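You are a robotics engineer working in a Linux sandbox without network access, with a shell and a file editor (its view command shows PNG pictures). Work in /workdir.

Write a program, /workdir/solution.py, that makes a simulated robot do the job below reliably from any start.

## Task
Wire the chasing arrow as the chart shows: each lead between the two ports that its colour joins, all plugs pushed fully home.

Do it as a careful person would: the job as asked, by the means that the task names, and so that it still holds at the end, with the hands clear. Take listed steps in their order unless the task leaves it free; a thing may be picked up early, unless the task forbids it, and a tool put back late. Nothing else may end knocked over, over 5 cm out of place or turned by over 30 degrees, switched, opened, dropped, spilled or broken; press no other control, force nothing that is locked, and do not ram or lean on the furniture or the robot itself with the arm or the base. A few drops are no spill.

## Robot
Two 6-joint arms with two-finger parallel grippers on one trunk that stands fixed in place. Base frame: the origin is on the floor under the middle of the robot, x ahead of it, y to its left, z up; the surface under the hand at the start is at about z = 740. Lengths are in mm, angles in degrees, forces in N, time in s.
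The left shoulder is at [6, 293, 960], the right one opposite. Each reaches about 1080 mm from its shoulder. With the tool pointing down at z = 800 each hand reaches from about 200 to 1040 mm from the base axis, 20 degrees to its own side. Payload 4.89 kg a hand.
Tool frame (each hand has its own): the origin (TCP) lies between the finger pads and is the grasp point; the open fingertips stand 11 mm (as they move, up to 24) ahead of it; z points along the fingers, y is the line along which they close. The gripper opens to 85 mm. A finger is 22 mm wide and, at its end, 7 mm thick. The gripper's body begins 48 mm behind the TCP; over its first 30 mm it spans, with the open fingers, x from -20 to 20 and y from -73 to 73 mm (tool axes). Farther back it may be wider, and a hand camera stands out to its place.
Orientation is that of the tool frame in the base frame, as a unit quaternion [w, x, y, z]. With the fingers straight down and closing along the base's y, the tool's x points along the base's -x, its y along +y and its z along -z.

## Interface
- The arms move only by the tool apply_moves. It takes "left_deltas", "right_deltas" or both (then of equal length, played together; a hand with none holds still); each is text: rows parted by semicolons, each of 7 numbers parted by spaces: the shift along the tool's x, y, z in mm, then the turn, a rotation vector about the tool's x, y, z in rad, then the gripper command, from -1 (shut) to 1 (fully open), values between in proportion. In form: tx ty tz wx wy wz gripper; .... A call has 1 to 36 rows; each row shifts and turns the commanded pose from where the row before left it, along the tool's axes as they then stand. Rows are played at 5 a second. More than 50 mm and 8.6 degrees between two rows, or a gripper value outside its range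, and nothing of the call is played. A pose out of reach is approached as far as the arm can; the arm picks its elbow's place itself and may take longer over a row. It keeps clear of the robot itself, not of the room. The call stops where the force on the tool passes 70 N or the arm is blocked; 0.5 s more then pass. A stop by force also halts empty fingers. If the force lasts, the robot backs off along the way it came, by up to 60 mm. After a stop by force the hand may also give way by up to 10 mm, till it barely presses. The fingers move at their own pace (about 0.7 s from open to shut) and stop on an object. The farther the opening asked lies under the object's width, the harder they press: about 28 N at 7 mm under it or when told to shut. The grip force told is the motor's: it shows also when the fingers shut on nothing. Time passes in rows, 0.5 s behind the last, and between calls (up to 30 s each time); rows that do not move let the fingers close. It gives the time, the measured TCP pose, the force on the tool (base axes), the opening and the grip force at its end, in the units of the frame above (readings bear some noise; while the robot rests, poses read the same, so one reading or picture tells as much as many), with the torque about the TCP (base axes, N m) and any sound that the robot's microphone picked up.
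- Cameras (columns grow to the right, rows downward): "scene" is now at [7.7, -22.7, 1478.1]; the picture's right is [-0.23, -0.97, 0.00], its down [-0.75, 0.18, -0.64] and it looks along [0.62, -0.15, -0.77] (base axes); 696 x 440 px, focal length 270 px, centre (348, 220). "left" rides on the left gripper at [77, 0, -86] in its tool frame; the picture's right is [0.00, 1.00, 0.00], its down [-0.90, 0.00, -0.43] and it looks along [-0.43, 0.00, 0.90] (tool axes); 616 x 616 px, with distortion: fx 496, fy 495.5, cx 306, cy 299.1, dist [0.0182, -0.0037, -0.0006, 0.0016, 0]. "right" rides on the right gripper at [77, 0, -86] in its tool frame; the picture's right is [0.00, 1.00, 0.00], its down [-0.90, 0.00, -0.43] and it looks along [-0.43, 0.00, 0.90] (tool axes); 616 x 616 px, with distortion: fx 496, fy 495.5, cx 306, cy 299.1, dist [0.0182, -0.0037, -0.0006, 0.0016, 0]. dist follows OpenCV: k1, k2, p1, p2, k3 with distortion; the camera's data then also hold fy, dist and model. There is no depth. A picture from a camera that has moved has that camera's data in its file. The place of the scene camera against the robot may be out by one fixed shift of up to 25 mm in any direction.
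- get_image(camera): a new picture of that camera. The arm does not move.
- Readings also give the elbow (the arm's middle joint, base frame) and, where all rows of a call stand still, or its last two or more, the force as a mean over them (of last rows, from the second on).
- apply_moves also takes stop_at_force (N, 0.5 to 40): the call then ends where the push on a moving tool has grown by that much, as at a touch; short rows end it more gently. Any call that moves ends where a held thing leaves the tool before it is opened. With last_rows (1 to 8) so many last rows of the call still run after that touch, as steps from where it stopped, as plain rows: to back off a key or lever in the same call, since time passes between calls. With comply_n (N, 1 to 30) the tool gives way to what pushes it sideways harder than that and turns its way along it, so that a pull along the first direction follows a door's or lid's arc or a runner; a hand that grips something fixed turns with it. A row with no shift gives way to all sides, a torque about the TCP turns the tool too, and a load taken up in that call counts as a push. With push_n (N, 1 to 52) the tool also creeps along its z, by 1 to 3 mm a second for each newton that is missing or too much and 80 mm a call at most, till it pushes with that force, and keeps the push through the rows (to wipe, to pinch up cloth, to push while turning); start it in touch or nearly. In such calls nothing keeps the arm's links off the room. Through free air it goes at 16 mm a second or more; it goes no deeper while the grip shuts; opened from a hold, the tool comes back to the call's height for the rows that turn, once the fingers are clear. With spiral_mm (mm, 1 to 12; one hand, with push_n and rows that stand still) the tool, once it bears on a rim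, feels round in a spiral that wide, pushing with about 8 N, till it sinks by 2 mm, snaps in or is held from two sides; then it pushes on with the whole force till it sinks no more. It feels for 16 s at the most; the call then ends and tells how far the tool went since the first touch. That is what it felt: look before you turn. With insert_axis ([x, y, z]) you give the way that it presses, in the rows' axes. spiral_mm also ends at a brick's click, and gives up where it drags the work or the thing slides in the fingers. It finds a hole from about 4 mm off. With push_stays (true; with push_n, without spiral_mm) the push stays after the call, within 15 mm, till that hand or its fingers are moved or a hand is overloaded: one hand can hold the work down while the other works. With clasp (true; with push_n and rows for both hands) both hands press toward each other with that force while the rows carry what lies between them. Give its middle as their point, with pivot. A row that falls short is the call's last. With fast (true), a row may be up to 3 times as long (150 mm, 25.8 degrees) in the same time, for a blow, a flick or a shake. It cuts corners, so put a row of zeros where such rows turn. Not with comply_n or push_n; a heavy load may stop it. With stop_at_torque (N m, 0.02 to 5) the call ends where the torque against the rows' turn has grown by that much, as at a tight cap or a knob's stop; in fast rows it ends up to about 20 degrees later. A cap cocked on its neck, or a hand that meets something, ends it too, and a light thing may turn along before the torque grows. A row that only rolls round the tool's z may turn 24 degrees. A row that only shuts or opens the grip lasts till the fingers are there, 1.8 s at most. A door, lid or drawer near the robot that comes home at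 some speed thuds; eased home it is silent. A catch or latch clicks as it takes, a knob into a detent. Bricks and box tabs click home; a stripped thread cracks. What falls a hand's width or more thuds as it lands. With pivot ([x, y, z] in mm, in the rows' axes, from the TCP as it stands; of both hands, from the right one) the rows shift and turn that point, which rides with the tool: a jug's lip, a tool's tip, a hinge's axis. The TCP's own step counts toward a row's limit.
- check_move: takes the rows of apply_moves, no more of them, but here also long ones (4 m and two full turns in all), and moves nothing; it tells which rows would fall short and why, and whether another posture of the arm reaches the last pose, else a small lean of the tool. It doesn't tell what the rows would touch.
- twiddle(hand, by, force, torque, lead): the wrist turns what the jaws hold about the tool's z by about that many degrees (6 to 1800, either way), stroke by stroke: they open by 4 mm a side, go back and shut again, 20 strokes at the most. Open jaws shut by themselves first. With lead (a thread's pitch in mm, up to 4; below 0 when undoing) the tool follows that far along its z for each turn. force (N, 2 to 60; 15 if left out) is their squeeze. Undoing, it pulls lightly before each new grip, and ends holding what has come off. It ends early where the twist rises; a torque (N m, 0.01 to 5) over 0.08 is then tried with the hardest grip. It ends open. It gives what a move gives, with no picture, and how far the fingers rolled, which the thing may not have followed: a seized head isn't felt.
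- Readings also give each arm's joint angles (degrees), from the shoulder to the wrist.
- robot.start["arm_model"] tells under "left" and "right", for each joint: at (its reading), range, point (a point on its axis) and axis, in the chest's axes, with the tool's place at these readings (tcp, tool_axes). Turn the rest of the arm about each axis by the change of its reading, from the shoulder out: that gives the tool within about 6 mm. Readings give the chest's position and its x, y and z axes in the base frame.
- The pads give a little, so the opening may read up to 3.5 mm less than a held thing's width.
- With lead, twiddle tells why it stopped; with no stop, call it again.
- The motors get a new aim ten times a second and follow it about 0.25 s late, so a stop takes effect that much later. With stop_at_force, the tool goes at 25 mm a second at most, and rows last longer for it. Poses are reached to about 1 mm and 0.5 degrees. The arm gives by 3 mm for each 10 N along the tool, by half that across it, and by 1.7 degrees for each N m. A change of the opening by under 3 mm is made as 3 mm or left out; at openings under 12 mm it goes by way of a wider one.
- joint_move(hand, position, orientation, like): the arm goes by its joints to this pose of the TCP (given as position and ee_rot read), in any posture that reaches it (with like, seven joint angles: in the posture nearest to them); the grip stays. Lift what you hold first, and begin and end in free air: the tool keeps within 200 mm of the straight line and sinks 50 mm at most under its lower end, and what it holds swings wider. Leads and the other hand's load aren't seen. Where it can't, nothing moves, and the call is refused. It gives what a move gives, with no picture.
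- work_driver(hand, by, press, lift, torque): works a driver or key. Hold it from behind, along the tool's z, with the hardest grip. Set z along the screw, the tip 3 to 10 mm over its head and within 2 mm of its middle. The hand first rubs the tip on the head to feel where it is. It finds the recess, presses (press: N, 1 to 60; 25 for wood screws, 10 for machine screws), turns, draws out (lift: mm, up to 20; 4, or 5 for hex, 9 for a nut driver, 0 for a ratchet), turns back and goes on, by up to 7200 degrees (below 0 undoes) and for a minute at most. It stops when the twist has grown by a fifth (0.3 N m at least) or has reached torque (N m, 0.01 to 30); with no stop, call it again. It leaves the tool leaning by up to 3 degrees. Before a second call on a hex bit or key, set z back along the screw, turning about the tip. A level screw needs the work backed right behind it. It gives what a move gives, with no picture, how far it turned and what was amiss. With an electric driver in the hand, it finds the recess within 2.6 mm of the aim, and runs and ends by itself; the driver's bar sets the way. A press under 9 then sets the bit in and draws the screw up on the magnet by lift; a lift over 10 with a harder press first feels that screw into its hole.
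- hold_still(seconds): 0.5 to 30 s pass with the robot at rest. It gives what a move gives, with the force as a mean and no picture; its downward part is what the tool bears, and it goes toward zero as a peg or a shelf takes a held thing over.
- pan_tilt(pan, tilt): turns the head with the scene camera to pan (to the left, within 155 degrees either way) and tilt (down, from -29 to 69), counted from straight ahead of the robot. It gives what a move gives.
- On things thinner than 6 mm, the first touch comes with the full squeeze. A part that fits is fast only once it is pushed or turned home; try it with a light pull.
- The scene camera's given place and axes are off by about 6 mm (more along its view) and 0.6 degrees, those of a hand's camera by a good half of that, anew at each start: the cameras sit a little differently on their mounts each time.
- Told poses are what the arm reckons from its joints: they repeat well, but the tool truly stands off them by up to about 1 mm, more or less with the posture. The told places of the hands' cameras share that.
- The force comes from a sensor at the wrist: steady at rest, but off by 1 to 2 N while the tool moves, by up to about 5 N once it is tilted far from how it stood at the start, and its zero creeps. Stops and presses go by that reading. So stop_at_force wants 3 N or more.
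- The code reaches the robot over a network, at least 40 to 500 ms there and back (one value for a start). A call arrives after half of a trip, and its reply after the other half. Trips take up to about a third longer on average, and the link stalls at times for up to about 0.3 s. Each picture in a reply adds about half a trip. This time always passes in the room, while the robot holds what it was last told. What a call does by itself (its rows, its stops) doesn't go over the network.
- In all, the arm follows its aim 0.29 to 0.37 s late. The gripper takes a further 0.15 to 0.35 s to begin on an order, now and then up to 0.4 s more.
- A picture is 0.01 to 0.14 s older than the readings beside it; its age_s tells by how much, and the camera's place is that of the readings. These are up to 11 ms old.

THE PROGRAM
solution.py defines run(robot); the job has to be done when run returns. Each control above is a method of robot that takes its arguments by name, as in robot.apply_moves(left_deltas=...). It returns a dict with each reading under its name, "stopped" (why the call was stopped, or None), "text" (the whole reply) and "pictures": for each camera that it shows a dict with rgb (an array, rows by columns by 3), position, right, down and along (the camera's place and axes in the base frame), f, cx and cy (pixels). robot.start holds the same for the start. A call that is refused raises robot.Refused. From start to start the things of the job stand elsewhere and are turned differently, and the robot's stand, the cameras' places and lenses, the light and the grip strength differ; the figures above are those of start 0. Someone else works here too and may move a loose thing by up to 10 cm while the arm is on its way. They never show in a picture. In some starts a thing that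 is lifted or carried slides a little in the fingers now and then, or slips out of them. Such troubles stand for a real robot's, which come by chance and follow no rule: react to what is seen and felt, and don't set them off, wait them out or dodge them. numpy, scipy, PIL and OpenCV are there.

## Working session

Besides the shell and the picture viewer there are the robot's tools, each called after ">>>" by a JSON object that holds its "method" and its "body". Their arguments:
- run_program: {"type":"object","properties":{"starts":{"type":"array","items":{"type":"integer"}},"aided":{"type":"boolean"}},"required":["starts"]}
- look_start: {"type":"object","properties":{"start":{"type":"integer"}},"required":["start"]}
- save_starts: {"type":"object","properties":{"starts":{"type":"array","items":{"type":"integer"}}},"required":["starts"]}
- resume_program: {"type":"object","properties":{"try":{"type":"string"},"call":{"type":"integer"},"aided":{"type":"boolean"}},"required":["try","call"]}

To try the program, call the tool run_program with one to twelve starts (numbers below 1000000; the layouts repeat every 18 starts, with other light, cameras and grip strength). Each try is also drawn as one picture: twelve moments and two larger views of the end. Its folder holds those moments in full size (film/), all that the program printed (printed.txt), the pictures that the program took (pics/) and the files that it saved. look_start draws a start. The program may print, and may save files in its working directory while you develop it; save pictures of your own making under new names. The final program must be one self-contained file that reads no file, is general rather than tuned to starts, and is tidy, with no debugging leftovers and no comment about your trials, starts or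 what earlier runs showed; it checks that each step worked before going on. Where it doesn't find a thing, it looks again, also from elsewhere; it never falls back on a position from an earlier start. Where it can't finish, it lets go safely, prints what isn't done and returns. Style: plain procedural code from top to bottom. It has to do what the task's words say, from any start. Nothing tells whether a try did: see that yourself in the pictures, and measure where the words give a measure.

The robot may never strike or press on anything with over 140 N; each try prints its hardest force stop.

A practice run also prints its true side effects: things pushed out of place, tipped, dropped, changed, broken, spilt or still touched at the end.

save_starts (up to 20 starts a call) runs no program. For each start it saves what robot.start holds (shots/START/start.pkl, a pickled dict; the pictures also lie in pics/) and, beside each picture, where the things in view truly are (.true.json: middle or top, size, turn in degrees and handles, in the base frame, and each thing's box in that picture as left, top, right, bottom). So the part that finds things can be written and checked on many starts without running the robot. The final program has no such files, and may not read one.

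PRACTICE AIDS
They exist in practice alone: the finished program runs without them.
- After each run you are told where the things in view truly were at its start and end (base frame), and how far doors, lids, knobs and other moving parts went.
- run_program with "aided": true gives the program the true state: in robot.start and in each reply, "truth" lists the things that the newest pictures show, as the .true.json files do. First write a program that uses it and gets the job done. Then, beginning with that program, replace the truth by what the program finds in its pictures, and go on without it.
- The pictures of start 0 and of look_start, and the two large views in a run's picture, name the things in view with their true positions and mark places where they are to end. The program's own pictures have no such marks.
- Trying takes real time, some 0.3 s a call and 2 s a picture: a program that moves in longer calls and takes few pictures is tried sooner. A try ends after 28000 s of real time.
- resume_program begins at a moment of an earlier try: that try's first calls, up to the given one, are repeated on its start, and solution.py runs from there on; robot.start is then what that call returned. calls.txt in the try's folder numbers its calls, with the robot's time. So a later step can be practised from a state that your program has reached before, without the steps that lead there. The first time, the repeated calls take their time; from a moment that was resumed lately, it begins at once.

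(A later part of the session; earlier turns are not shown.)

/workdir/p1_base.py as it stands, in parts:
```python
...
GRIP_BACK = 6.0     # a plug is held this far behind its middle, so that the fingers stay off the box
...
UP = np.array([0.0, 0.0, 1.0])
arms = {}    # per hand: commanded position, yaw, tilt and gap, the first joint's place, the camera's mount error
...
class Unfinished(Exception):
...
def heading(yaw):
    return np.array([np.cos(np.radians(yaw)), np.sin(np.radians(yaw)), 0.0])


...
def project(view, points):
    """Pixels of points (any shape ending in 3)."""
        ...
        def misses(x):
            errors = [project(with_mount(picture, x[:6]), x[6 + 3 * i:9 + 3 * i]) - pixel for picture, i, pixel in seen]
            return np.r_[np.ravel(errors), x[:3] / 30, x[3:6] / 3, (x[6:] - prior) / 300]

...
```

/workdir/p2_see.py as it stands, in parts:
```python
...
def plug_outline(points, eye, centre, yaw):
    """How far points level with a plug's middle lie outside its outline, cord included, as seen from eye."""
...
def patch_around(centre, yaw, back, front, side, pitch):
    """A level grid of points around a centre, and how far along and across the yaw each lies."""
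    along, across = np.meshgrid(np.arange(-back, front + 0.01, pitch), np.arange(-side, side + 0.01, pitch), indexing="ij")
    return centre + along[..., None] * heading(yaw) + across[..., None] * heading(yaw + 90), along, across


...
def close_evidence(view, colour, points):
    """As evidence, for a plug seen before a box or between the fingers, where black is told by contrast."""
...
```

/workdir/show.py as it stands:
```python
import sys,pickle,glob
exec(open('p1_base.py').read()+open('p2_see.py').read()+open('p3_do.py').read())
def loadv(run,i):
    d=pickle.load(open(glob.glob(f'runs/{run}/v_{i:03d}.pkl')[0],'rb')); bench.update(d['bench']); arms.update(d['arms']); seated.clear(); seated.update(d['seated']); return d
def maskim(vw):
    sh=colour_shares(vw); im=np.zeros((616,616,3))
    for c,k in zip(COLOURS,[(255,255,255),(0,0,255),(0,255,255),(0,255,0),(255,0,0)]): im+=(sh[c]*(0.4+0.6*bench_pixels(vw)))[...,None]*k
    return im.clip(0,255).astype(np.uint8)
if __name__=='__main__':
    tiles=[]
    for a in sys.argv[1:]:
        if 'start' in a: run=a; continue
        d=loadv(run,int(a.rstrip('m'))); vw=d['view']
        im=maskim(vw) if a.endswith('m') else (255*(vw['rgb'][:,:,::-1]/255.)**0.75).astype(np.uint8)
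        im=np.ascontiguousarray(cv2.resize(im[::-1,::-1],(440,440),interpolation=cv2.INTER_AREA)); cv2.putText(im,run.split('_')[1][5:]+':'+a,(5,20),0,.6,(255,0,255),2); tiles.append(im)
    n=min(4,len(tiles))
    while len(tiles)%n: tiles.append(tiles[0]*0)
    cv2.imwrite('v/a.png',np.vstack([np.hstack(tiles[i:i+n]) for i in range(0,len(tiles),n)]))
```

>>> {"method": "run_program", "body": {"starts": [35,33,1017,2015,50003,123456,777777,999,4242,31337,600001,88888], "aided": true}}

```text
start 35: the program ran to its end; ended at 596 s after 353 calls; force stops 0; side effects: none; picture: runs/024_start35/film.png
truly, at the start (base frame, mm): yellow lead middle [576.0, -103.0, 742.0]; yellow plug middle [559.0, 153.0, 746.0], turned 4.0 degrees; yellow plug middle [595.0, -358.0, 746.0], turned -176.0 degrees; blue lead middle [767.0, -166.0, 742.0]; blue plug middle [747.0, 83.0, 746.0], turned -7.0 degrees; blue plug middle [787.0, -411.0, 746.0], turned 164.0 degrees; red lead middle [672.0, 8.0, 742.0]; red plug middle [663.0, 265.0, 746.0], turned 3.0 degrees; red plug middle [683.0, -248.0, 746.0], turned -178.0 degrees; green lead middle [776.0, -39.0, 743.0]; green plug middle [765.0, 214.0, 746.0], turned -1.0 degrees; green plug middle [748.0, -287.0, 746.0], turned 163.0 degrees; black lead middle [661.0, 411.0, 742.0]; black plug middle [755.0, 448.0, 746.0], turned -95.0 degrees; black plug middle [748.0, 358.0, 746.0], turned -95.0 degrees; wiring chart middle [993.0, 202.0, 873.0], turned -91.0 degrees
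truly, at the end (base frame, mm): yellow lead middle [717.0, -86.0, 758.0]; yellow plug middle [801.0, 114.0, 768.0], turned -90.0 degrees; yellow plug middle [801.0, -284.0, 768.0], turned -92.0 degrees; blue lead middle [694.0, -79.0, 754.0]; blue plug middle [801.0, 42.0, 768.0], turned -90.0 degrees; blue plug middle [801.0, -225.0, 768.0], turned -90.0 degrees; red lead middle [691.0, -1.0, 753.0]; red plug middle [801.0, 150.0, 768.0], turned -90.0 degrees; red plug middle [801.0, -165.0, 768.0], turned -90.0 degrees; green lead middle [674.0, -16.0, 749.0]; green plug middle [801.0, 78.0, 768.0], turned -90.0 degrees; green plug middle [801.0, -105.0, 768.0], turned -90.0 degrees; black lead middle [715.0, 275.0, 754.0]; black plug middle [801.0, 345.0, 768.0], turned -90.0 degrees; black plug middle [801.0, 205.0, 768.0], turned -90.0 degrees
All ten plugs are home, as the chart shows.
end 596.3 calls 353 10

start 33: the program ran to its end; ended at 896 s after 456 calls; force stops 0; side effects: none; picture: runs/024_start33/film.png
truly, at the start (base frame, mm): yellow lead middle [462.0, -267.0, 742.0]; yellow plug middle [420.0, -15.0, 746.0], turned 10.0 degrees; yellow plug middle [504.0, -520.0, 746.0], turned -171.0 degrees; blue lead middle [644.0, -383.0, 744.0]; blue plug middle [658.0, -133.0, 749.0], turned 11.0 degrees; blue plug middle [638.0, -636.0, 746.0], turned 179.0 degrees; red lead middle [612.0, -293.0, 743.0]; red plug middle [577.0, -43.0, 746.0], turned 2.0 degrees; red plug middle [674.0, -540.0, 746.0], turned -171.0 degrees; green lead middle [621.0, -294.0, 742.0]; green plug middle [667.0, -41.0, 746.0], turned -10.0 degrees; green plug middle [577.0, -547.0, 746.0], turned 173.0 degrees; black lead middle [556.0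, 51.0, 742.0]; black plug middle [643.0, 103.0, 746.0], turned -86.0 degrees; black plug middle [650.0, 13.0, 746.0], turned -86.0 degrees; wiring chart middle [897.0, -15.0, 873.0], turned -90.0 degrees
truly, at the end (base frame, mm): yellow lead middle [620.0, -286.0, 759.0]; yellow plug middle [701.0, -86.0, 768.0], turned -90.0 degrees; yellow plug middle [701.0, -485.0, 768.0], turned -90.0 degrees; blue lead middle [581.0, -297.0, 751.0]; blue plug middle [701.0, -158.0, 768.0], turned -90.0 degrees; blue plug middle [701.0, -425.0, 768.0], turned -90.0 degrees; red lead middle [591.0, -205.0, 753.0]; red plug middle [701.0, -50.0, 768.0], turned -90.0 degrees; red plug middle [701.0, -365.0, 768.0], turned -90.0 degrees; green lead middle [573.0, -221.0, 749.0]; green plug middle [701.0, -122.0, 768.0], turned -90.0 degrees; green plug middle [701.0, -305.0, 768.0], turned -90.0 degrees; black lead middle [615.0, 75.0, 754.0]; black plug middle [701.0, 145.0, 768.0], turned -90.0 degrees; black plug middle [701.0, 5.0, 768.0], turned -90.0 degrees
All ten plugs are home, as the chart shows.
end 895.4 calls 456 10

start 1017: the program ran to its end; ended at 656 s after 358 calls; force stops 0; side effects: none; picture: runs/024_start1017/film.png
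truly, at the start (base frame, mm): yellow lead middle [583.0, -164.0, 742.0]; yellow plug middle [604.0, 87.0, 746.0], turned 7.0 degrees; yellow plug middle [556.0, -418.0, 746.0], turned 174.0 degrees; blue lead middle [634.0, -226.0, 743.0]; blue plug middle [563.0, 5.0, 747.0], turned 41.0 degrees; blue plug middle [633.0, -479.0, 746.0], turned -176.0 degrees; red lead middle [696.0, -155.0, 742.0]; red plug middle [732.0, 99.0, 746.0], turned -7.0 degrees; red plug middle [662.0, -409.0, 746.0], turned 172.0 degrees; green lead middle [786.0, -245.0, 742.0]; green plug middle [779.0, 12.0, 746.0], turned 1.0 degrees; green plug middle [793.0, -501.0, 746.0], turned -178.0 degrees; black lead middle [646.0, 267.0, 742.0]; black plug middle [745.0, 290.0, 746.0], turned -103.0 degrees; black plug middle [725.0, 203.0, 746.0], turned -103.0 degrees
truly, at the end (base frame, mm): yellow lead middle [720.0, -234.0, 760.0]; yellow plug middle [801.0, -36.0, 767.0], turned -90.0 degrees; yellow plug middle [801.0, -435.0, 768.0], turned -90.0 degrees; blue lead middle [681.0, -245.0, 752.0]; blue plug middle [801.0, -108.0, 768.0], turned -90.0 degrees; blue plug middle [801.0, -375.0, 768.0], turned -90.0 degrees; red lead middle [691.0, -153.0, 750.0]; red plug middle [801.0, 0.0, 768.0], turned -90.0 degrees; red plug middle [801.0, -315.0, 768.0], turned -90.0 degrees; green lead middle [674.0, -178.0, 751.0]; green plug middle [801.0, -72.0, 768.0], turned -90.0 degrees; green plug middle [801.0, -255.0, 768.0], turned -90.0 degrees; black lead middle [715.0, 125.0, 754.0]; black plug middle [801.0, 195.0, 768.0], turned -90.0 degrees; black plug middle [801.0, 55.0, 768.0], turned -90.0 degrees
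All ten plugs are home, as the chart shows.
end 655.5 calls 358 10

start 2015: the program ran to its end; ended at 623 s after 361 calls; force stops 0; side effects: none; picture: runs/024_start2015/film.png
truly, at the start (base frame, mm): yellow lead middle [576.0, -103.0, 742.0]; yellow plug middle [559.0, 153.0, 746.0], turned 4.0 degrees; yellow plug middle [595.0, -358.0, 746.0], turned -176.0 degrees; blue lead middle [767.0, -166.0, 742.0]; blue plug middle [747.0, 83.0, 746.0], turned -7.0 degrees; blue plug middle [787.0, -411.0, 746.0], turned 164.0 degrees; red lead middle [672.0, 8.0, 742.0]; red plug middle [663.0, 265.0, 746.0], turned 3.0 degrees; red plug middle [683.0, -248.0, 746.0], turned -178.0 degrees; green lead middle [776.0, -39.0, 743.0]; green plug middle [765.0, 214.0, 746.0], turned -1.0 degrees; green plug middle [748.0, -287.0, 746.0], turned 163.0 degrees; black lead middle [661.0, 411.0, 742.0]; black plug middle [755.0, 448.0, 746.0], turned -95.0 degrees; black plug middle [748.0, 358.0, 746.0], turned -95.0 degrees
truly, at the end (base frame, mm): yellow lead middle [720.0, -86.0, 759.0]; yellow plug middle [801.0, 114.0, 768.0], turned -90.0 degrees; yellow plug middle [801.0, -285.0, 768.0], turned -90.0 degrees; blue lead middle [681.0, -95.0, 750.0]; blue plug middle [801.0, 42.0, 768.0], turned -90.0 degrees; blue plug middle [801.0, -225.0, 767.0], turned -90.0 degrees; red lead middle [690.0, -6.0, 754.0]; red plug middle [801.0, 150.0, 768.0], turned -90.0 degrees; red plug middle [801.0, -165.0, 768.0], turned -90.0 degrees; green lead middle [673.0, -7.0, 751.0]; green plug middle [801.0, 78.0, 768.0], turned -90.0 degrees; green plug middle [801.0, -105.0, 768.0], turned -90.0 degrees; black lead middle [715.0,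 276.0, 753.0]
All ten plugs are home, as the chart shows.
end 622.7 calls 361 10

start 50003: the program ran to its end; ended at 902 s after 436 calls; force stops 0; side effects: none; picture: runs/024_start50003/film.png
truly, at the start (base frame, mm): yellow lead middle [576.0, -103.0, 742.0]; yellow plug middle [559.0, 153.0, 746.0], turned 4.0 degrees; yellow plug middle [595.0, -358.0, 746.0], turned -176.0 degrees; blue lead middle [767.0, -166.0, 742.0]; blue plug middle [747.0, 83.0, 746.0], turned -7.0 degrees; blue plug middle [787.0, -411.0, 746.0], turned 164.0 degrees; red lead middle [672.0, 8.0, 742.0]; red plug middle [663.0, 265.0, 746.0], turned 3.0 degrees; red plug middle [683.0, -248.0, 746.0], turned -178.0 degrees; green lead middle [776.0, -39.0, 743.0]; green plug middle [765.0, 214.0, 746.0], turned -1.0 degrees; green plug middle [748.0, -287.0, 746.0], turned 163.0 degrees; black lead middle [661.0, 411.0, 742.0]; black plug middle [755.0, 448.0, 746.0], turned -95.0 degrees; black plug middle [748.0, 358.0, 746.0], turned -95.0 degrees
truly, at the end (base frame, mm): yellow lead middle [719.0, -92.0, 760.0]; yellow plug middle [801.0, 114.0, 768.0], turned -89.0 degrees; yellow plug middle [801.0, -285.0, 768.0], turned -91.0 degrees; blue lead middle [718.0, -91.0, 753.0]; blue plug middle [801.0, 42.0, 768.0], turned -90.0 degrees; blue plug middle [801.0, -225.0, 767.0], turned -90.0 degrees; red lead middle [690.0, -5.0, 752.0]; red plug middle [801.0, 150.0, 768.0], turned -90.0 degrees; red plug middle [801.0, -165.0, 768.0], turned -90.0 degrees; green lead middle [724.0, -46.0, 749.0]; green plug middle [801.0, 78.0, 767.0], turned -90.0 degrees; green plug middle [801.0, -105.0, 768.0], turned -90.0 degrees; black lead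 middle [715.0, 276.0, 754.0]; black plug middle [801.0, 345.0, 768.0], turned -90.0 degrees
All ten plugs are home, as the chart shows.
end 902.1 calls 436 10

start 123456: the program ran to its end; ended at 913 s after 420 calls; force stops 0; side effects: none; picture: runs/024_start123456/film.png
truly, at the start (base frame, mm): yellow lead middle [469.0, -59.0, 742.0]; yellow plug middle [436.0, 195.0, 746.0], turned 8.0 degrees; yellow plug middle [502.0, -313.0, 746.0], turned -173.0 degrees; blue lead middle [561.0, -159.0, 742.0]; blue plug middle [569.0, 97.0, 746.0], turned -1.0 degrees; blue plug middle [555.0, -415.0, 746.0], turned 178.0 degrees; red lead middle [695.0, -56.0, 742.0]; red plug middle [672.0, 199.0, 746.0], turned 6.0 degrees; red plug middle [719.0, -311.0, 746.0], turned -175.0 degrees; green lead middle [724.0, -207.0, 742.0]; green plug middle [699.0, 48.0, 746.0], turned 5.0 degrees; green plug middle [747.0, -462.0, 746.0], turned -175.0 degrees; black lead middle [571.0, 275.0, 742.0]; black plug middle [642.0, 347.0, 746.0], turned -71.0 degrees; black plug middle [672.0, 262.0, 746.0], turned -71.0 degrees
truly, at the end (base frame, mm): yellow lead middle [670.0, -136.0, 760.0]; yellow plug middle [751.0, 64.0, 768.0], turned -90.0 degrees; yellow plug middle [751.0, -335.0, 768.0], turned -90.0 degrees; blue lead middle [631.0, -140.0, 752.0]; blue plug middle [751.0, -8.0, 768.0], turned -90.0 degrees; blue plug middle [751.0, -275.0, 769.0], turned -90.0 degrees; red lead middle [641.0, -56.0, 750.0]; red plug middle [751.0, 100.0, 768.0], turned -90.0 degrees; red plug middle [751.0, -215.0, 768.0], turned -90.0 degrees; green lead middle [624.0, -71.0, 751.0]; green plug middle [751.0, 28.0, 768.0], turned -90.0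 degrees; green plug middle [751.0, -155.0, 768.0], turned -89.0 degrees; black lead middle [665.0, 225.0, 754.0]; black plug middle [751.0, 295.0, 768.0], turned -90.0 degrees; black plug middle [751.0, 155.0, 768.0], turned -90.0 degrees
All ten plugs are home, as the chart shows.
end 912.5 calls 420 10

start 777777: the program ran to its end; ended at 766 s after 452 calls; force stops 0; side effects: none; picture: runs/024_start777777/film.png
truly, at the start (base frame, mm): yellow lead middle [462.0, -267.0, 742.0]; yellow plug middle [420.0, -15.0, 746.0], turned 10.0 degrees; yellow plug middle [504.0, -520.0, 746.0], turned -171.0 degrees; blue lead middle [644.0, -383.0, 744.0]; blue plug middle [658.0, -133.0, 749.0], turned 11.0 degrees; blue plug middle [638.0, -636.0, 746.0], turned 179.0 degrees; red lead middle [612.0, -293.0, 743.0]; red plug middle [577.0, -43.0, 746.0], turned 2.0 degrees; red plug middle [674.0, -540.0, 746.0], turned -171.0 degrees; green lead middle [621.0, -294.0, 742.0]; green plug middle [667.0, -41.0, 746.0], turned -10.0 degrees; green plug middle [577.0, -547.0, 746.0], turned 173.0 degrees; black lead middle [556.0, 51.0, 742.0]; black plug middle [643.0, 103.0, 746.0], turned -86.0 degrees; black plug middle [650.0, 13.0, 746.0], turned -86.0 degrees; wiring chart middle [897.0, -15.0, 873.0], turned -90.0 degrees
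truly, at the end (base frame, mm): yellow lead middle [620.0, -286.0, 759.0]; yellow plug middle [701.0, -86.0, 768.0], turned -90.0 degrees; yellow plug middle [701.0, -485.0, 768.0], turned -90.0 degrees; blue lead middle [582.0, -296.0, 751.0]; blue plug middle [701.0, -157.0, 768.0], turned -91.0 degrees; blue plug middle [701.0, -425.0, 768.0], turned -90.0 degrees; red lead middle [591.0, -205.0, 753.0]; red plug middle [701.0, -50.0, 768.0], turned -90.0 degrees; red plug middle [701.0, -365.0, 768.0], turned -90.0 degrees; green lead middle [573.0, -223.0, 749.0]; green plug middle [701.0, -122.0, 768.0], turned -90.0 degrees; green plug middle [701.0, -305.0, 768.0], turned -90.0 degrees; black lead middle [615.0, 75.0, 754.0]; black plug middle [701.0, 145.0, 768.0], turned -90.0 degrees
All ten plugs are home, as the chart shows.
end 765.5 calls 452 10

start 999: the program ran to its end; ended at 660 s after 360 calls; force stops 0; side effects: none; picture: runs/024_start999/film.png
truly, at the start (base frame, mm): yellow lead middle [583.0, -165.0, 742.0]; yellow plug middle [604.0, 87.0, 746.0], turned 7.0 degrees; yellow plug middle [556.0, -418.0, 746.0], turned 174.0 degrees; blue lead middle [634.0, -226.0, 743.0]; blue plug middle [563.0, 5.0, 747.0], turned 40.0 degrees; blue plug middle [633.0, -479.0, 746.0], turned -176.0 degrees; red lead middle [696.0, -155.0, 742.0]; red plug middle [732.0, 99.0, 746.0], turned -8.0 degrees; red plug middle [662.0, -409.0, 746.0], turned 172.0 degrees; green lead middle [786.0, -245.0, 742.0]; green plug middle [779.0, 11.0, 746.0], turned 1.0 degrees; green plug middle [793.0, -501.0, 746.0], turned -178.0 degrees; black lead middle [647.0, 266.0, 742.0]; black plug middle [745.0, 290.0, 746.0],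 turned -103.0 degrees; black plug middle [725.0, 202.0, 746.0], turned -103.0 degrees; wiring chart middle [989.0, 50.0, 873.0], turned -90.0 degrees
truly, at the end (base frame, mm): yellow lead middle [720.0, -235.0, 761.0]; yellow plug middle [801.0, -36.0, 768.0], turned -90.0 degrees; yellow plug middle [801.0, -435.0, 768.0], turned -90.0 degrees; blue lead middle [681.0, -244.0, 752.0]; blue plug middle [801.0, -108.0, 768.0], turned -90.0 degrees; blue plug middle [801.0, -375.0, 768.0], turned -90.0 degrees; red lead middle [691.0, -153.0, 750.0]; red plug middle [801.0, 0.0, 768.0], turned -90.0 degrees; red plug middle [801.0, -315.0, 768.0], turned -90.0 degrees; green lead middle [674.0, -177.0, 751.0]; green plug middle [801.0, -72.0, 768.0], turned -90.0 degrees; green plug middle [801.0, -255.0, 768.0], turned -90.0 degrees; black lead middle [715.0, 125.0, 754.0]; black plug middle [801.0, 195.0, 768.0], turned -90.0 degrees; black plug middle [801.0, 55.0, 768.0], turned -90.0 degrees
All ten plugs are home, as the chart shows.
end 659.4 calls 360 10

start 4242: the program ran to its end; ended at 660 s after 350 calls; force stops 0; side effects: none; picture: runs/024_start4242/film.png
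truly, at the start (base frame, mm): yellow lead middle [469.0, -59.0, 742.0]; yellow plug middle [436.0, 195.0, 746.0], turned 8.0 degrees; yellow plug middle [502.0, -313.0, 746.0], turned -173.0 degrees; blue lead middle [561.0, -159.0, 742.0]; blue plug middle [569.0, 97.0, 746.0], turned -1.0 degrees; blue plug middle [555.0, -415.0, 746.0], turned 178.0 degrees; red lead middle [695.0, -56.0, 742.0]; red plug middle [672.0, 199.0, 746.0], turned 6.0 degrees; red plug middle [719.0, -311.0, 746.0], turned -175.0 degrees; green lead middle [724.0, -207.0, 742.0]; green plug middle [699.0, 48.0, 746.0], turned 5.0 degrees; green plug middle [747.0, -462.0, 746.0], turned -175.0 degrees; black lead middle [571.0, 275.0, 742.0]; black plug middle [642.0, 347.0, 746.0], turned -71.0 degrees; black plug middle [672.0, 262.0, 746.0], turned -71.0 degrees; wiring chart middle [950.0, 150.0, 873.0], turned -90.0 degrees
truly, at the end (base frame, mm): yellow lead middle [670.0, -136.0, 760.0]; yellow plug middle [751.0, 64.0, 768.0], turned -90.0 degrees; yellow plug middle [751.0, -335.0, 768.0], turned -90.0 degrees; blue lead middle [631.0, -140.0, 752.0]; blue plug middle [751.0, -8.0, 768.0], turned -90.0 degrees; blue plug middle [751.0, -275.0, 768.0], turned -90.0 degrees; red lead middle [640.0, -57.0, 750.0]; red plug middle [751.0, 100.0, 768.0], turned -90.0 degrees; red plug middle [751.0, -215.0, 768.0], turned -90.0 degrees; green lead middle [623.0, -70.0, 751.0]; green plug middle [751.0, 28.0, 768.0], turned -90.0 degrees; green plug middle [751.0, -155.0, 768.0], turned -90.0 degrees; black lead middle [665.0, 225.0, 754.0]; black plug middle [751.0, 295.0, 768.0], turned -90.0 degrees
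All ten plugs are home, as the chart shows.
end 659.8 calls 350 10

start 31337: the program ran to its end; ended at 742 s after 410 calls; force stops 0; side effects: none; picture: runs/024_start31337/film.png
truly, at the start (base frame, mm): yellow lead middle [576.0, -103.0, 742.0]; yellow plug middle [559.0, 153.0, 746.0], turned 4.0 degrees; yellow plug middle [595.0, -358.0, 746.0], turned -176.0 degrees; blue lead middle [767.0, -166.0, 742.0]; blue plug middle [747.0, 83.0, 746.0], turned -7.0 degrees; blue plug middle [787.0, -411.0, 746.0], turned 164.0 degrees; red lead middle [672.0, 8.0, 742.0]; red plug middle [663.0, 265.0, 746.0], turned 3.0 degrees; red plug middle [683.0, -248.0, 746.0], turned -178.0 degrees; green lead middle [776.0, -39.0, 743.0]; green plug middle [765.0, 214.0, 746.0], turned -1.0 degrees; green plug middle [748.0, -287.0, 746.0], turned 163.0 degrees; black lead middle [661.0, 411.0, 742.0]; black plug middle [755.0, 448.0, 746.0], turned -95.0 degrees; black plug middle [748.0, 358.0, 746.0], turned -95.0 degrees; wiring chart middle [993.0, 202.0, 873.0], turned -91.0 degrees
truly, at the end (base frame, mm): yellow lead middle [720.0, -86.0, 761.0]; yellow plug middle [801.0, 114.0, 768.0], turned -90.0 degrees; yellow plug middle [801.0, -285.0, 768.0], turned -91.0 degrees; blue lead middle [689.0, -72.0, 751.0]; blue plug middle [801.0, 42.0, 768.0], turned -90.0 degrees; blue plug middle [801.0, -225.0, 768.0], turned -90.0 degrees; red lead middle [691.0, -11.0, 751.0]; red plug middle [801.0, 150.0, 768.0], turned -90.0 degrees; red plug middle [801.0, -165.0, 768.0], turned -90.0 degrees; green lead middle [677.0, -36.0, 752.0]; green plug middle [801.0, 78.0, 768.0], turned -90.0 degrees; green plug middle [801.0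, -105.0, 768.0], turned -90.0 degrees; black lead middle [715.0, 276.0, 754.0]; black plug middle [801.0, 345.0, 768.0], turned -90.0 degrees
All ten plugs are home, as the chart shows.
end 742.0 calls 410 10

start 600001: the program ran to its end; ended at 707 s after 350 calls; force stops 0; side effects: none; picture: runs/024_start600001/film.png
truly, at the start (base frame, mm): yellow lead middle [543.0, -53.0, 742.0]; yellow plug middle [485.0, 197.0, 746.0], turned 15.0 degrees; yellow plug middle [611.0, -299.0, 746.0], turned -163.0 degrees; blue lead middle [565.0, -196.0, 743.0]; blue plug middle [551.0, 53.0, 746.0], turned 16.0 degrees; blue plug middle [625.0, -435.0, 746.0], turned -153.0 degrees; red lead middle [634.0, -107.0, 742.0]; red plug middle [602.0, 147.0, 746.0], turned 8.0 degrees; red plug middle [667.0, -361.0, 746.0], turned -173.0 degrees; green lead middle [685.0, -111.0, 742.0]; green plug middle [652.0, 143.0, 746.0], turned 7.0 degrees; green plug middle [717.0, -365.0, 746.0], turned -173.0 degrees; black lead middle [614.0, 204.0, 742.0]; black plug middle [689.0, 258.0, 746.0], turned -71.0 degrees; black plug middle [718.0, 173.0, 746.0], turned -71.0 degrees
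truly, at the end (base frame, mm): yellow lead middle [720.0, -186.0, 760.0]; yellow plug middle [801.0, 14.0, 768.0], turned -90.0 degrees; yellow plug middle [801.0, -385.0, 768.0], turned -90.0 degrees; blue lead middle [681.0, -192.0, 751.0]; blue plug middle [801.0, -58.0, 768.0], turned -90.0 degrees; blue plug middle [801.0, -325.0, 768.0], turned -90.0 degrees; red lead middle [690.0, -107.0, 753.0]; red plug middle [801.0, 50.0, 768.0], turned -90.0 degrees; red plug middle [801.0, -265.0, 768.0], turned -90.0 degrees; green lead middle [673.0, -116.0, 749.0]; green plug middle [801.0, -22.0, 768.0], turned -90.0 degrees; green plug middle [801.0, -205.0, 768.0], turned -90.0 degrees; black lead middle [717.0, 188.0, 755.0]; black plug middle [801.0, 245.0, 768.0], turned -90.0 degrees; black plug middle [801.0, 105.0, 768.0], turned -90.0 degrees
All ten plugs are home, as the chart shows.
end 707.3 calls 350 10

start 88888: the program ran to its end; ended at 681 s after 408 calls; force stops 0; side effects: none; picture: runs/024_start88888/film.png
truly, at the start (base frame, mm): yellow lead middle [523.0, -64.0, 742.0]; yellow plug middle [533.0, 192.0, 746.0], turned -2.0 degrees; yellow plug middle [513.0, -320.0, 746.0], turned 178.0 degrees; blue lead middle [630.0, -72.0, 742.0]; blue plug middle [617.0, 184.0, 746.0], turned 4.0 degrees; blue plug middle [644.0, -328.0, 746.0], turned -177.0 degrees; red lead middle [656.0, 26.0, 743.0]; red plug middle [654.0, 282.0, 747.0], turned 1.0 degrees; red plug middle [659.0, -230.0, 746.0], turned -180.0 degrees; green lead middle [717.0, -85.0, 742.0]; green plug middle [719.0, 172.0, 746.0], turned -1.0 degrees; green plug middle [715.0, -341.0, 746.0], turned 179.0 degrees; black lead middle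 [607.0, 267.0, 742.0]; black plug middle [668.0, 347.0, 746.0], turned -63.0 degrees; black plug middle [709.0, 267.0, 746.0], turned -63.0 degrees
truly, at the end (base frame, mm): yellow lead middle [720.0, -135.0, 760.0]; yellow plug middle [801.0, 64.0, 768.0], turned -90.0 degrees; yellow plug middle [801.0, -335.0, 768.0], turned -90.0 degrees; blue lead middle [681.0, -145.0, 752.0]; blue plug middle [801.0, -8.0, 768.0], turned -90.0 degrees; blue plug middle [801.0, -275.0, 768.0], turned -90.0 degrees; red lead middle [690.0, -54.0, 751.0]; red plug middle [801.0, 100.0, 768.0], turned -90.0 degrees; red plug middle [801.0, -215.0, 768.0], turned -90.0 degrees; green lead middle [673.0, -62.0, 751.0]; green plug middle [801.0, 28.0, 768.0], turned -90.0 degrees; green plug middle [801.0, -155.0, 768.0], turned -90.0 degrees; black lead middle [715.0, 225.0, 754.0]
All ten plugs are home, as the chart shows.
end 680.5 calls 408 10
```

```bash
cd /workdir && python3 rep.py '024_*' | cut -c1-170
```

```text
024_start33 All ten plugs are home, as the chart shows.
end 895.4 calls 456 10 {'C': 3, 'SQ': 14, 'B': 1} gaps -0.33 0.37
  131 #76 v10 survey 8 views, 9/10 plugs, worst 0.92
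  162 #91 v13 survey 2 views, 10/10 plugs, worst 0.83
  207 #115 v18 survey 2 views, 9/9 plugs, worst 0.77
  266 #139 v23 sits_well [-12.0, 2.25] False true ahead 6.4 side 0.5 drop 20.0 (exp 20.4) tilt 90 dyaw -0
  284 #146 v24 look_at_port ('C', 'blue') None true [539.0, -369.0, 746.0] -136.0 90 port [715.2, -424.1, 768.4]
  490 #245 v46 sits_well [-12.0, 1.0] False true ahead 5.5 side 0.1 drop 20.5 (exp 20.5) tilt 90 dyaw -0
  504 #252 v47 look_at_port ('C', 'blue') None true [639.0, -426.0, 746.0] -131.0 90 port [715.2, -424.1, 768.4]
  528 #264 v51 sits_well [-12.0, 1.25] False true ahead 5.4 side -0.1 drop 20.7 (exp 21.2) tilt 90 dyaw -0
  542 #271 v52 look_at_port ('C', 'blue') None true [642.0, -372.0, 746.0] -119.0 90 port [715.2, -424.1, 768.4]
  567 #283 v56 sits_well [-12.0, 2.0] False true ahead 6.1 side 0.2 drop 20.5 (exp 21.0) tilt 90 dyaw -0
  581 #290 v57 look_at_port ('C', 'blue') None true [610.0, -405.0, 746.0] -131.0 90 port [715.2, -424.1, 768.4]
024_start35 All ten plugs are home, as the chart shows.
end 596.3 calls 353 10 {'B': 2, 'SQ': 10, 'C': 1} gaps -0.78 0.53
  102 #66 v5 rake left K0 tip 0.3 end u -75
  509 #294 v55 survey 2 views, 1/1 plugs, worst 0.84
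024_start999 All ten plugs are home, as the chart shows.
end 659.4 calls 360 10 {'B': 2, 'SQ': 10, 'C': 1} gaps -0.31 0.44
  109 #66 v5 rake left K0 tip 0.5 end u -75
024_start1017 All ten plugs are home, as the chart shows.
end 655.5 calls 358 10 {'B': 2, 'SQ': 10, 'C': 1} gaps -0.7 0.51
  108 #66 v5 rake left K0 tip 0.3 end u -75
024_start2015 All ten plugs are home, as the chart shows.
end 622.7 calls 361 10 {'B': 2, 'SQ': 11, 'C': 1} gaps -1.41 0.86
  240 #141 v20 look_at_port ('C', 'blue') 0.93 true [801.0, -225.0, 767.0] -90.0 94 port [813.9, -224.2, 768.2]
  598 #338 v60 press True None depth 0.7 F [7, 13, 17, 20, 26]
024_start4242 All ten plugs are home, as the chart shows.
end 659.8 calls 350 10 {'SQ': 10, 'B': 2} gaps -0.36 0.39
  73 #50 v4 survey 5 views, 10/10 plugs, worst 0.95
  150 #84 v10 rake right K0 tip 0.6 end u -75
024_start31337 All ten plugs are home, as the chart shows.
end 742.0 calls 410 10 {'B': 5, 'SQ': 10, 'C': 2} gaps -0.45 0.71
  105 #66 v5 rake left K0 tip 1.2 end u -75
  135 #83 v10 survey 2 views, 10/10 plugs, worst 0.84
  163 #97 v13 survey 2 views, 10/10 plugs, worst 0.84
  385 #210 v37 survey 2 views, 7/7 plugs, worst 0.81
024_start50003 All ten plugs are home, as the chart shows.
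end 902.1 calls 436 10 {'B': 6, 'SQ': 11, 'C': 1} gaps -0.68 0.8
  123 #66 v5 rake left K0 tip 0.7 end u -75
  374 #180 v29 look_at_port ('3', 'green') 0.92 true [801.0, 78.0, 767.0] -90.0 92 port [815.7, 78.4, 768.1]
  467 #220 v39 sits_well [0.0, 4.75] False true ahead 4.1 side 0.1 drop 18.0 (exp 21.3) tilt 75 dyaw 0
  483 #228 v40 look_at_port ('4', 'blue') None true [717.0, 121.0, 747.0] -29.0 90 port [815.7, 42.4, 768.2]
024_start88888 All ten plugs are home, as the chart shows.
end 680.5 calls 408 10 {'SQ': 15, 'B': 1} gaps -0.8 0.74
  264 #161 v26 sits_well [-12.0, 2.0] False true ahead 5.7 side 0.1 drop 21.8 (exp 20.2) tilt 91 dyaw 0
  276 #168 v27 look_at_port ('C', 'blue') None true [739.0, -281.0, 746.0] -139.0 90 port [814.3, -275.4, 769.9]
  295 #180 v31 sits_well [-12.0, 1.75] False true ahead 5.2 side -0.2 drop 22.4 (exp 20.8) tilt 90 dyaw 0
  308 #187 v32 look_at_port ('C', 'blue') None true [735.0, -340.0, 746.0] -150.0 90 port [814.3, -275.4, 769.9]
  329 #199 v36 sits_well [-12.0, 0.75] False true ahead 4.9 side 0.4 drop 22.1 (exp 21.2) tilt 91 dyaw 0
  343 #206 v37 look_at_port ('C', 'blue') None true [685.0, -343.0, 746.0] -149.0 90 port [814.3, -275.4, 769.9]
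  364 #218 v41 sits_well [-12.0, 1.5] False true ahead 5.3 side -0.6 drop 22.3 (exp 20.9) tilt 91 dyaw 0
  377 #225 v42 look_at_port ('C', 'blue') None true [725.0, -251.0, 746.0] -119.0 90 port [814.3, -275.4, 769.9]
  612 #355 v70 sits_well [-1.5, 1.5] False true ahead 6.3 side 0.5 drop 21.7 (exp 20.7) tilt 90 dyaw 1
  623 #362 v71 look_at_port ('OUT', 'black') None true [739.0, 293.0, 746.0] -47.0 90 port [814.7, 295.2, 768.7]
024_start123456 All ten plugs are home, as the chart shows.
end 912.5 calls 420 10 {'SQ': 14, 'B': 2} gaps -0.46 0.52
  156 #76 v7 rake right K0 tip 0.5 end u -75
  462 #213 v37 sits_well [-12.0, 0.5] False true ahead 4.5 side 0.8 drop 21.2 (exp 20.5) tilt 90 dyaw -0
  476 #220 v38 look_at_port ('C', 'blue') None true [689.0, -269.0, 746.0] -131.0 90 port [765.4, -275.8, 769.1]
  501 #232 v42 sits_well [-12.0, -0.5] False true ahead 3.3 side 0.6 drop 21.4 (exp 20.8) tilt 90 dyaw -0
  521 #239 v43 look_at_port ('C', 'blue') None true [684.0, -118.0, 746.0] -115.0 90 port [765.4, -275.8, 769.1]
  552 #251 v47 sits_well [-12.0, 0.5] False true ahead 4.2 side 0.1 drop 22.0 (exp 21.3) tilt 90 dyaw -0
  567 #258 v48 look_at_port ('C', 'blue') None true [650.0, -261.0, 746.0] -137.0 90 port [765.4, -275.8, 769.1]
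  594 #270 v52 sits_well [-12.0, 0.5] False true ahead 4.9 side 0.5 drop 20.6 (exp 20.7) tilt 90 dyaw -0
  614 #277 v53 look_at_port ('C', 'blue') None true [649.0, -105.0, 747.0] -123.0 88 port [765.4, -275.8, 769.1]
024_start600001 All ten plugs are home, as the chart shows.
end 707.3 calls 350 10 {'SQ': 12, 'B': 1} gaps -0.37 0.5
  272 #135 v21 sits_well [-12.0, 2.0] False true ahead 6.5 side -0.3 drop 20.2 (exp 21.4) tilt 90 dyaw -0
  286 #142 v22 look_at_port ('C', 'blue') None true [744.0, -339.0, 746.0] -128.0 90 port [815.2, -324.5, 767.8]
  310 #154 v26 sits_well [-12.0, 1.5] False true ahead 5.3 side -0.4 drop 20.4 (exp 21.3) tilt 90 dyaw -0
  325 #161 v27 look_at_port ('C', 'blue') None true [737.0, -390.0, 746.0] -149.0 90 port [815.2, -324.5, 767.8]
024_start777777 All ten plugs are home, as the chart shows.
end 765.5 calls 452 10 {'C': 3, 'SQ': 14, 'B': 2} gaps -1.04 0.13
  90 #62 v4 survey 2 views, 10/10 plugs, worst 0.69
  119 #77 v7 survey 2 views, 10/10 plugs, worst 0.81
  159 #101 v12 survey 2 views, 9/9 plugs, worst 0.75
  210 #125 v17 sits_well [-12.0, 3.0] False true ahead 5.5 side -1.3 drop 21.6 (exp 21.3) tilt 90 dyaw -0
  226 #132 v18 look_at_port ('C', 'blue') None true [539.0, -367.0, 746.0] -135.0 89 port [715.8, -423.1, 769.2]
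  285 #167 v26 take left s=B False tip 5.7 gap 0.0 F 0.0
  419 #240 v43 sits_well [-12.0, 1.0] False true ahead 4.0 side -1.1 drop 21.1 (exp 20.3) tilt 90 dyaw -0
  431 #247 v44 look_at_port ('C', 'blue') None true [639.0, -429.0, 746.0] -132.0 90 port [715.8, -423.1, 769.2]
  450 #259 v48 sits_well [-12.0, 1.5] False true ahead 4.6 side -1.3 drop 20.9 (exp 20.6) tilt 90 dyaw -0
  463 #266 v49 look_at_port ('C', 'blue') None true [641.0, -373.0, 746.0] -120.0 89 port [715.8, -423.1, 769.2]
  484 #278 v53 sits_well [-12.0, 1.75] False true ahead 5.1 side -1.1 drop 21.0 (exp 20.8) tilt 90 dyaw -0
  496 #285 v54 look_at_port ('C', 'blue') None true [608.0, -406.0, 746.0] -132.0 89 port [715.8, -423.1, 769.2]
```

```bash
cd /workdir && cat t_held.py; grep -n "#1[5-7][0-9] " runs/024_start777777/log.txt | cut -c1-200; python3 - <<'EOF'
from show import *
tiles=[]
for run,i in [('024_start33',23),('024_start88888',26),('024_start123456',37),('024_start600001',21),('024_start88888',70),('024_start50003',39)]:
    d=loadv(run,i); vw=d['view']
    c=project(vw,vw['tool'][0]+[6,0,-20]).astype(int)
    sl=(slice(c[1]-110,c[1]+110),slice(c[0]-70,c[0]+70))
    a=(255*(vw['rgb'][:,:,::-1]/255.)**0.75).astype(np.uint8)[sl][::-1,::-1]; m=maskim(vw)[sl][::-1,::-1]
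    tiles.append(cv2.resize(np.vstack([a,m]),None,fx=2,fy=2))
cv2.imwrite('v/a.png',np.hstack(tiles))
EOF
```

```text
from show import *
import re
def shift2(view, colour, centre, yaw, start, end, side):
    points, along, across = patch_around(centre, yaw, 30, 30, side, 0.4)
    own = ndimage.grey_closing(close_evidence(view, colour, points)[0], (55, 1))
    shifts = np.arange(-12, 12.01, 0.25)
    w=(np.abs(across) > 2)&(along>start)&(along<end)
    misses = [np.average((np.clip(0.5 - plug_outline(points, view["at"], centre + shift * heading(yaw), yaw), 0, 1) - own) ** 2, weights=w) for shift in shifts]
    return shifts[np.argmin(misses)]
res={}
for run in sorted(glob.glob('runs/'+sys.argv[1])):
    col=None
    for l in open(run+'/log.txt'):
        if 'find_holds' in l: col=l.split()[5]
        m=re.search(r'v(\d+) sits_well \[(\S+), (\S+)\].*ahead (\S+) side \S+ drop (\S+) \(exp (\S+)\) tilt (\d+)',l)
        if m:
            d=loadv(run[5:],int(m[1])); v=d['view']; yaw=arms[d['hand']]['yaw']; c=v['tool'][0]+GRIP_BACK*heading(yaw)-float(m[6])*UP
            f,b=shift2(v,col,c,yaw,6,30,4),shift2(v,col,c,yaw,-30,-4,5)
            e=float(m[4])-6+0.8*(float(m[6])-float(m[5]))
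            res.setdefault(col,[]).append((float(m[2])-e,float(m[3])-e,f-e,b-e,b-f,int(m[7])))
for c,r in res.items():
    r=np.array(r); print(c,len(r),' '.join('%s %.1f..%.1f (%.1f)'%(n,r[:,i].min(),r[:,i].max(),np.median(r[:,i])) for i,n in enumerate(['oldf','oldb','f','b','b-f','tilt'])))
35:262 #152 v22 press True snap depth 0.5 F [6, 8, 13, 16, 22]
36:266 #156 v23 look_at_port ('3', 'green') -0.19 true [701.0, -122.0, 768.0] -90.0 90 port [714.2, -123.7, 768.0]
37:269 #159 v25 survey 2 views, 8/8 plugs, worst 0.91
38:273 #161 v26 find_holds l red u,v [-124.91, -151.38] yaw 47 m 0.95 cov 0 -> ['B', 'B', 'B', 50, 75, 100, 'pin', 125, 230, 'R60', 'R100', 'R140', 'R180']
39:285 #167 v26 take left s=B False tip 5.7 gap 0.0 F 0.0
40:288 #170 v28 survey 2 views, 8/8 plugs, worst 0.92
41:292 #172 v29 find_holds l red u,v [-108.3, -130.86] yaw 51 m 0.97 cov 0 -> ['B', 'B', 'B', 85, 110, 'pin', 135, 160, 185, 'R60', 'R100', 'R140', 'R180']
42:301 #176 v29 take left s=B True tip 4.9 gap 11.9 F 30.3
43:301 #176 v29 clear_spot [-100.0, -88.0]
```

View /workdir/v/a.png

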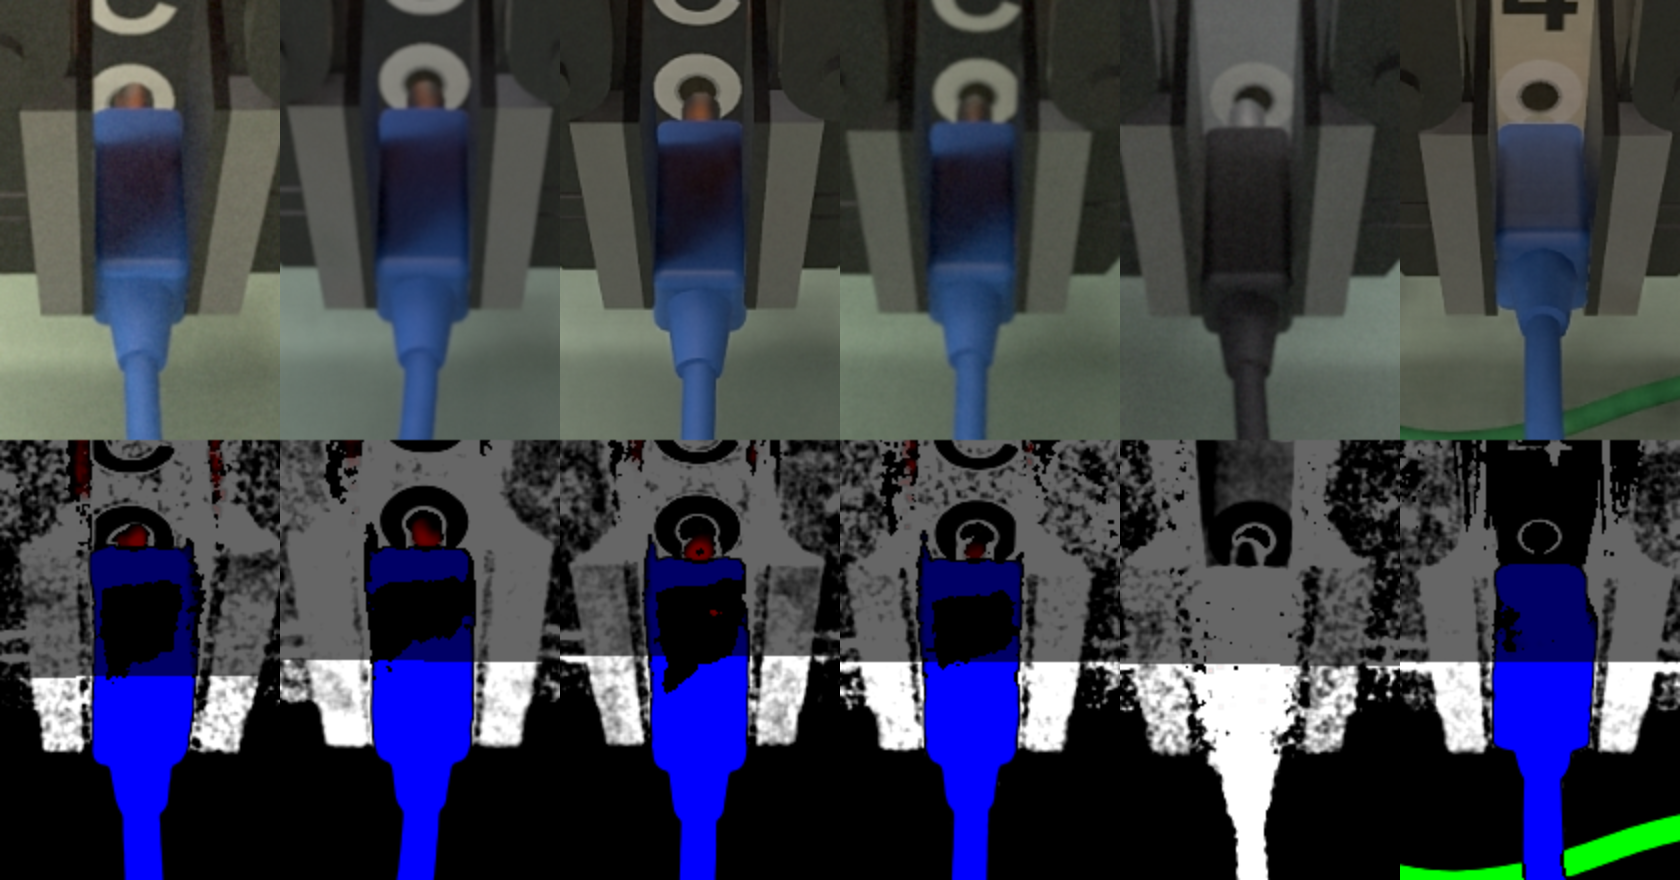

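```bash
cd /workdir && cat > t_held.py <<'EOF'
from show import *
import re
def shift2(view, colour, centre, yaw, start, end, side, k):
    points, _, across = patch_around(centre, yaw, -start, end, side, 0.4)
    own, _ = close_evidence(view, colour, points)
    shifts = np.arange(-12, 12.01, 0.25); misses=[]
    for shift in shifts:
        e=np.clip(0.5 - plug_outline(points, view["at"], centre + shift * heading(yaw), yaw), 0, 1) - own
        misses.append((e**2*np.where(e>0,k,1)*(np.abs(across)>2)).sum())
    return shifts[np.argmin(misses)]
res={}; odd=[]
for run in sorted(sum([glob.glob('runs/'+a) for a in sys.argv[1:]],[])):
    col=None
    for l in open(run+'/log.txt'):
        if 'find_holds' in l: col=l.split()[5]
        m=re.search(r'v(\d+) sits_well \[(\S+), (\S+)\].*ahead (\S+) side \S+ drop (\S+) \(exp (\S+)\) tilt (\d+)',l)
        if m:
            d=loadv(run[5:],int(m[1])); v=d['view']; yaw=arms[d['hand']]['yaw']; c=v['tool'][0]+GRIP_BACK*heading(yaw)-float(m[6])*UP
            f=[shift2(v,col,c,yaw,6,30,4,k) for k in (0.3,0.15)]; b=float(m[3])
            row=(float(m[2]),*f,b,b-f[0],b-f[1],int(m[7]))
            if abs(int(m[7])-90)>3: odd.append((run,m[1],col,row))
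            else: res.setdefault(col,[]).append(row)
for c,r in res.items():
    r=np.array(r); print(c,len(r),' | '.join('%s %.1f..%.1f (%.1f)'%(n,r[:,i].min(),r[:,i].max(),np.median(r[:,i])) for i,n in enumerate(['oldf','f.3','f.15','b','b-f.3','b-f.15'])))
for o in odd: print(o)
EOF
time python3 t_held.py '023_*' '024_*'
```

```text
blue 48 oldf -12.0..2.0 (-0.8) | f.3 -1.5..2.2 (0.2) | f.15 -1.5..2.2 (0.2) | b -0.5..3.2 (1.5) | b-f.3 0.0..2.2 (1.2) | b-f.15 0.0..2.0 (1.0)
green 35 oldf -1.5..1.8 (0.0) | f.3 -1.5..2.0 (0.2) | f.15 -1.5..2.0 (0.2) | b 0.0..3.2 (1.2) | b-f.3 0.5..2.5 (1.2) | b-f.15 0.5..2.5 (1.2)
red 36 oldf -1.2..2.5 (0.5) | f.3 -1.2..2.8 (0.6) | f.15 -1.0..2.8 (0.8) | b -0.2..3.2 (1.2) | b-f.3 -0.2..1.5 (0.6) | b-f.15 -0.8..1.5 (0.5)
yellow 36 oldf -1.0..2.0 (0.2) | f.3 -1.0..2.2 (0.2) | f.15 -1.0..2.5 (0.2) | b -0.5..3.0 (1.1) | b-f.3 0.0..1.5 (0.8) | b-f.15 -0.2..1.5 (0.8)
black 37 oldf -1.5..1.0 (-0.8) | f.3 -1.5..1.0 (-0.5) | f.15 -1.2..8.0 (-0.5) | b 0.5..2.8 (1.5) | b-f.3 1.8..3.0 (2.0) | b-f.15 -6.5..2.8 (2.0)
('runs/024_start2015', '19', 'blue', (-1.0, np.float64(-1.0), np.float64(-0.75), -0.25, np.float64(0.75), np.float64(0.5), 94))
('runs/024_start50003', '17', 'blue', (-0.75, np.float64(-0.5), np.float64(-0.5), 0.0, np.float64(0.5), np.float64(0.5), 94))
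('runs/024_start50003', '39', 'blue', (0.0, np.float64(0.0), np.float64(0.0), 4.75, np.float64(4.75), np.float64(4.75), 75))
real	0m8.742s
user	0m8.263s
sys	0m0.640s
```

```bash
cd /workdir && python3 - <<'EOF'
s=open('p2_see.py').read()
a=s.index('    shifts = np.arange(-12, 12.01, 0.25)')
s=s[:a]+'''    shifts = np.arange(-12, 12.01, 0.25)
    outlines = [plug_outline(points, view["at"], centre + shift * heading(yaw), yaw) for shift in shifts]
    lacking = (np.clip(0.5 - np.array(outlines), 0, 1) - own) * (np.abs(across) > 2)
    misses = lacking ** 2 * np.where(lacking > 0, 0.3, 1)  # shade and reflections may hide its colour in places
    return shifts[misses.sum((1, 2)).argmin()]
'''
open('p2_see.py','w').write(s)
EOF
sed -i 's/f=\[shift2(v,col,c,yaw,6,30,4,k) for k in (0.3,0.15)\]; b=float(m\[3\])/f=[shift_along(v,col,c,yaw,6,30,4)]*2; b=shift_along(v,col,c,yaw,-30,-4,5)/' t_held.py && python3 t_held.py '023_*' '024_*' | cut -c1-200; grep -h "sits_well" runs/0{19,20,21,22}_*/log.txt | awk '{for(i=1;i<=NF;i++) if($i=="tilt" && ($(i+1)<86||$(i+1)>94)) print}' | cut -c1-150
```

```text
blue 48 oldf -12.0..2.0 (-0.8) | f.3 -1.5..2.2 (0.2) | f.15 -1.5..2.2 (0.2) | b -5.2..0.0 (-2.8) | b-f.3 -5.2..-1.2 (-2.8) | b-f.15 -5.2..-1.2 (-2.8)
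green 35 oldf -1.5..1.8 (0.0) | f.3 -1.5..2.0 (0.2) | f.15 -1.5..2.0 (0.2) | b -5.8..-0.5 (-2.8) | b-f.3 -6.0..-1.2 (-2.8) | b-f.15 -6.0..-1.2 (-2.8)
red 36 oldf -1.2..2.5 (0.5) | f.3 -1.2..2.8 (0.6) | f.15 -1.2..2.8 (0.6) | b -7.5..-1.0 (-2.9) | b-f.3 -7.5..-2.2 (-3.0) | b-f.15 -7.5..-2.2 (-3.0)
yellow 36 oldf -1.0..2.0 (0.2) | f.3 -1.0..2.2 (0.2) | f.15 -1.0..2.2 (0.2) | b -5.8..-1.0 (-3.2) | b-f.3 -6.0..-1.8 (-3.2) | b-f.15 -6.0..-1.8 (-3.2)
black 37 oldf -1.5..1.0 (-0.8) | f.3 -1.5..1.0 (-0.5) | f.15 -1.5..1.0 (-0.5) | b -5.8..0.2 (-1.5) | b-f.3 -5.2..0.2 (-0.8) | b-f.15 -5.2..0.2 (-0.8)
('runs/024_start2015', '19', 'blue', (-1.0, np.float64(-1.0), np.float64(-1.0), np.float64(-3.75), np.float64(-2.75), np.float64(-2.75), 94))
('runs/024_start50003', '17', 'blue', (-0.75, np.float64(-0.5), np.float64(-0.5), np.float64(-3.75), np.float64(-3.25), np.float64(-3.25), 94))
('runs/024_start50003', '39', 'blue', (0.0, np.float64(0.0), np.float64(0.0), np.float64(2.5), np.float64(2.5), np.float64(2.5), 75))grep: runs/020_*/log.txt: No such file or directory
grep: runs/021_*/log.txt: No such file or directory
grep: runs/022_*/log.txt: No such file or directory
```

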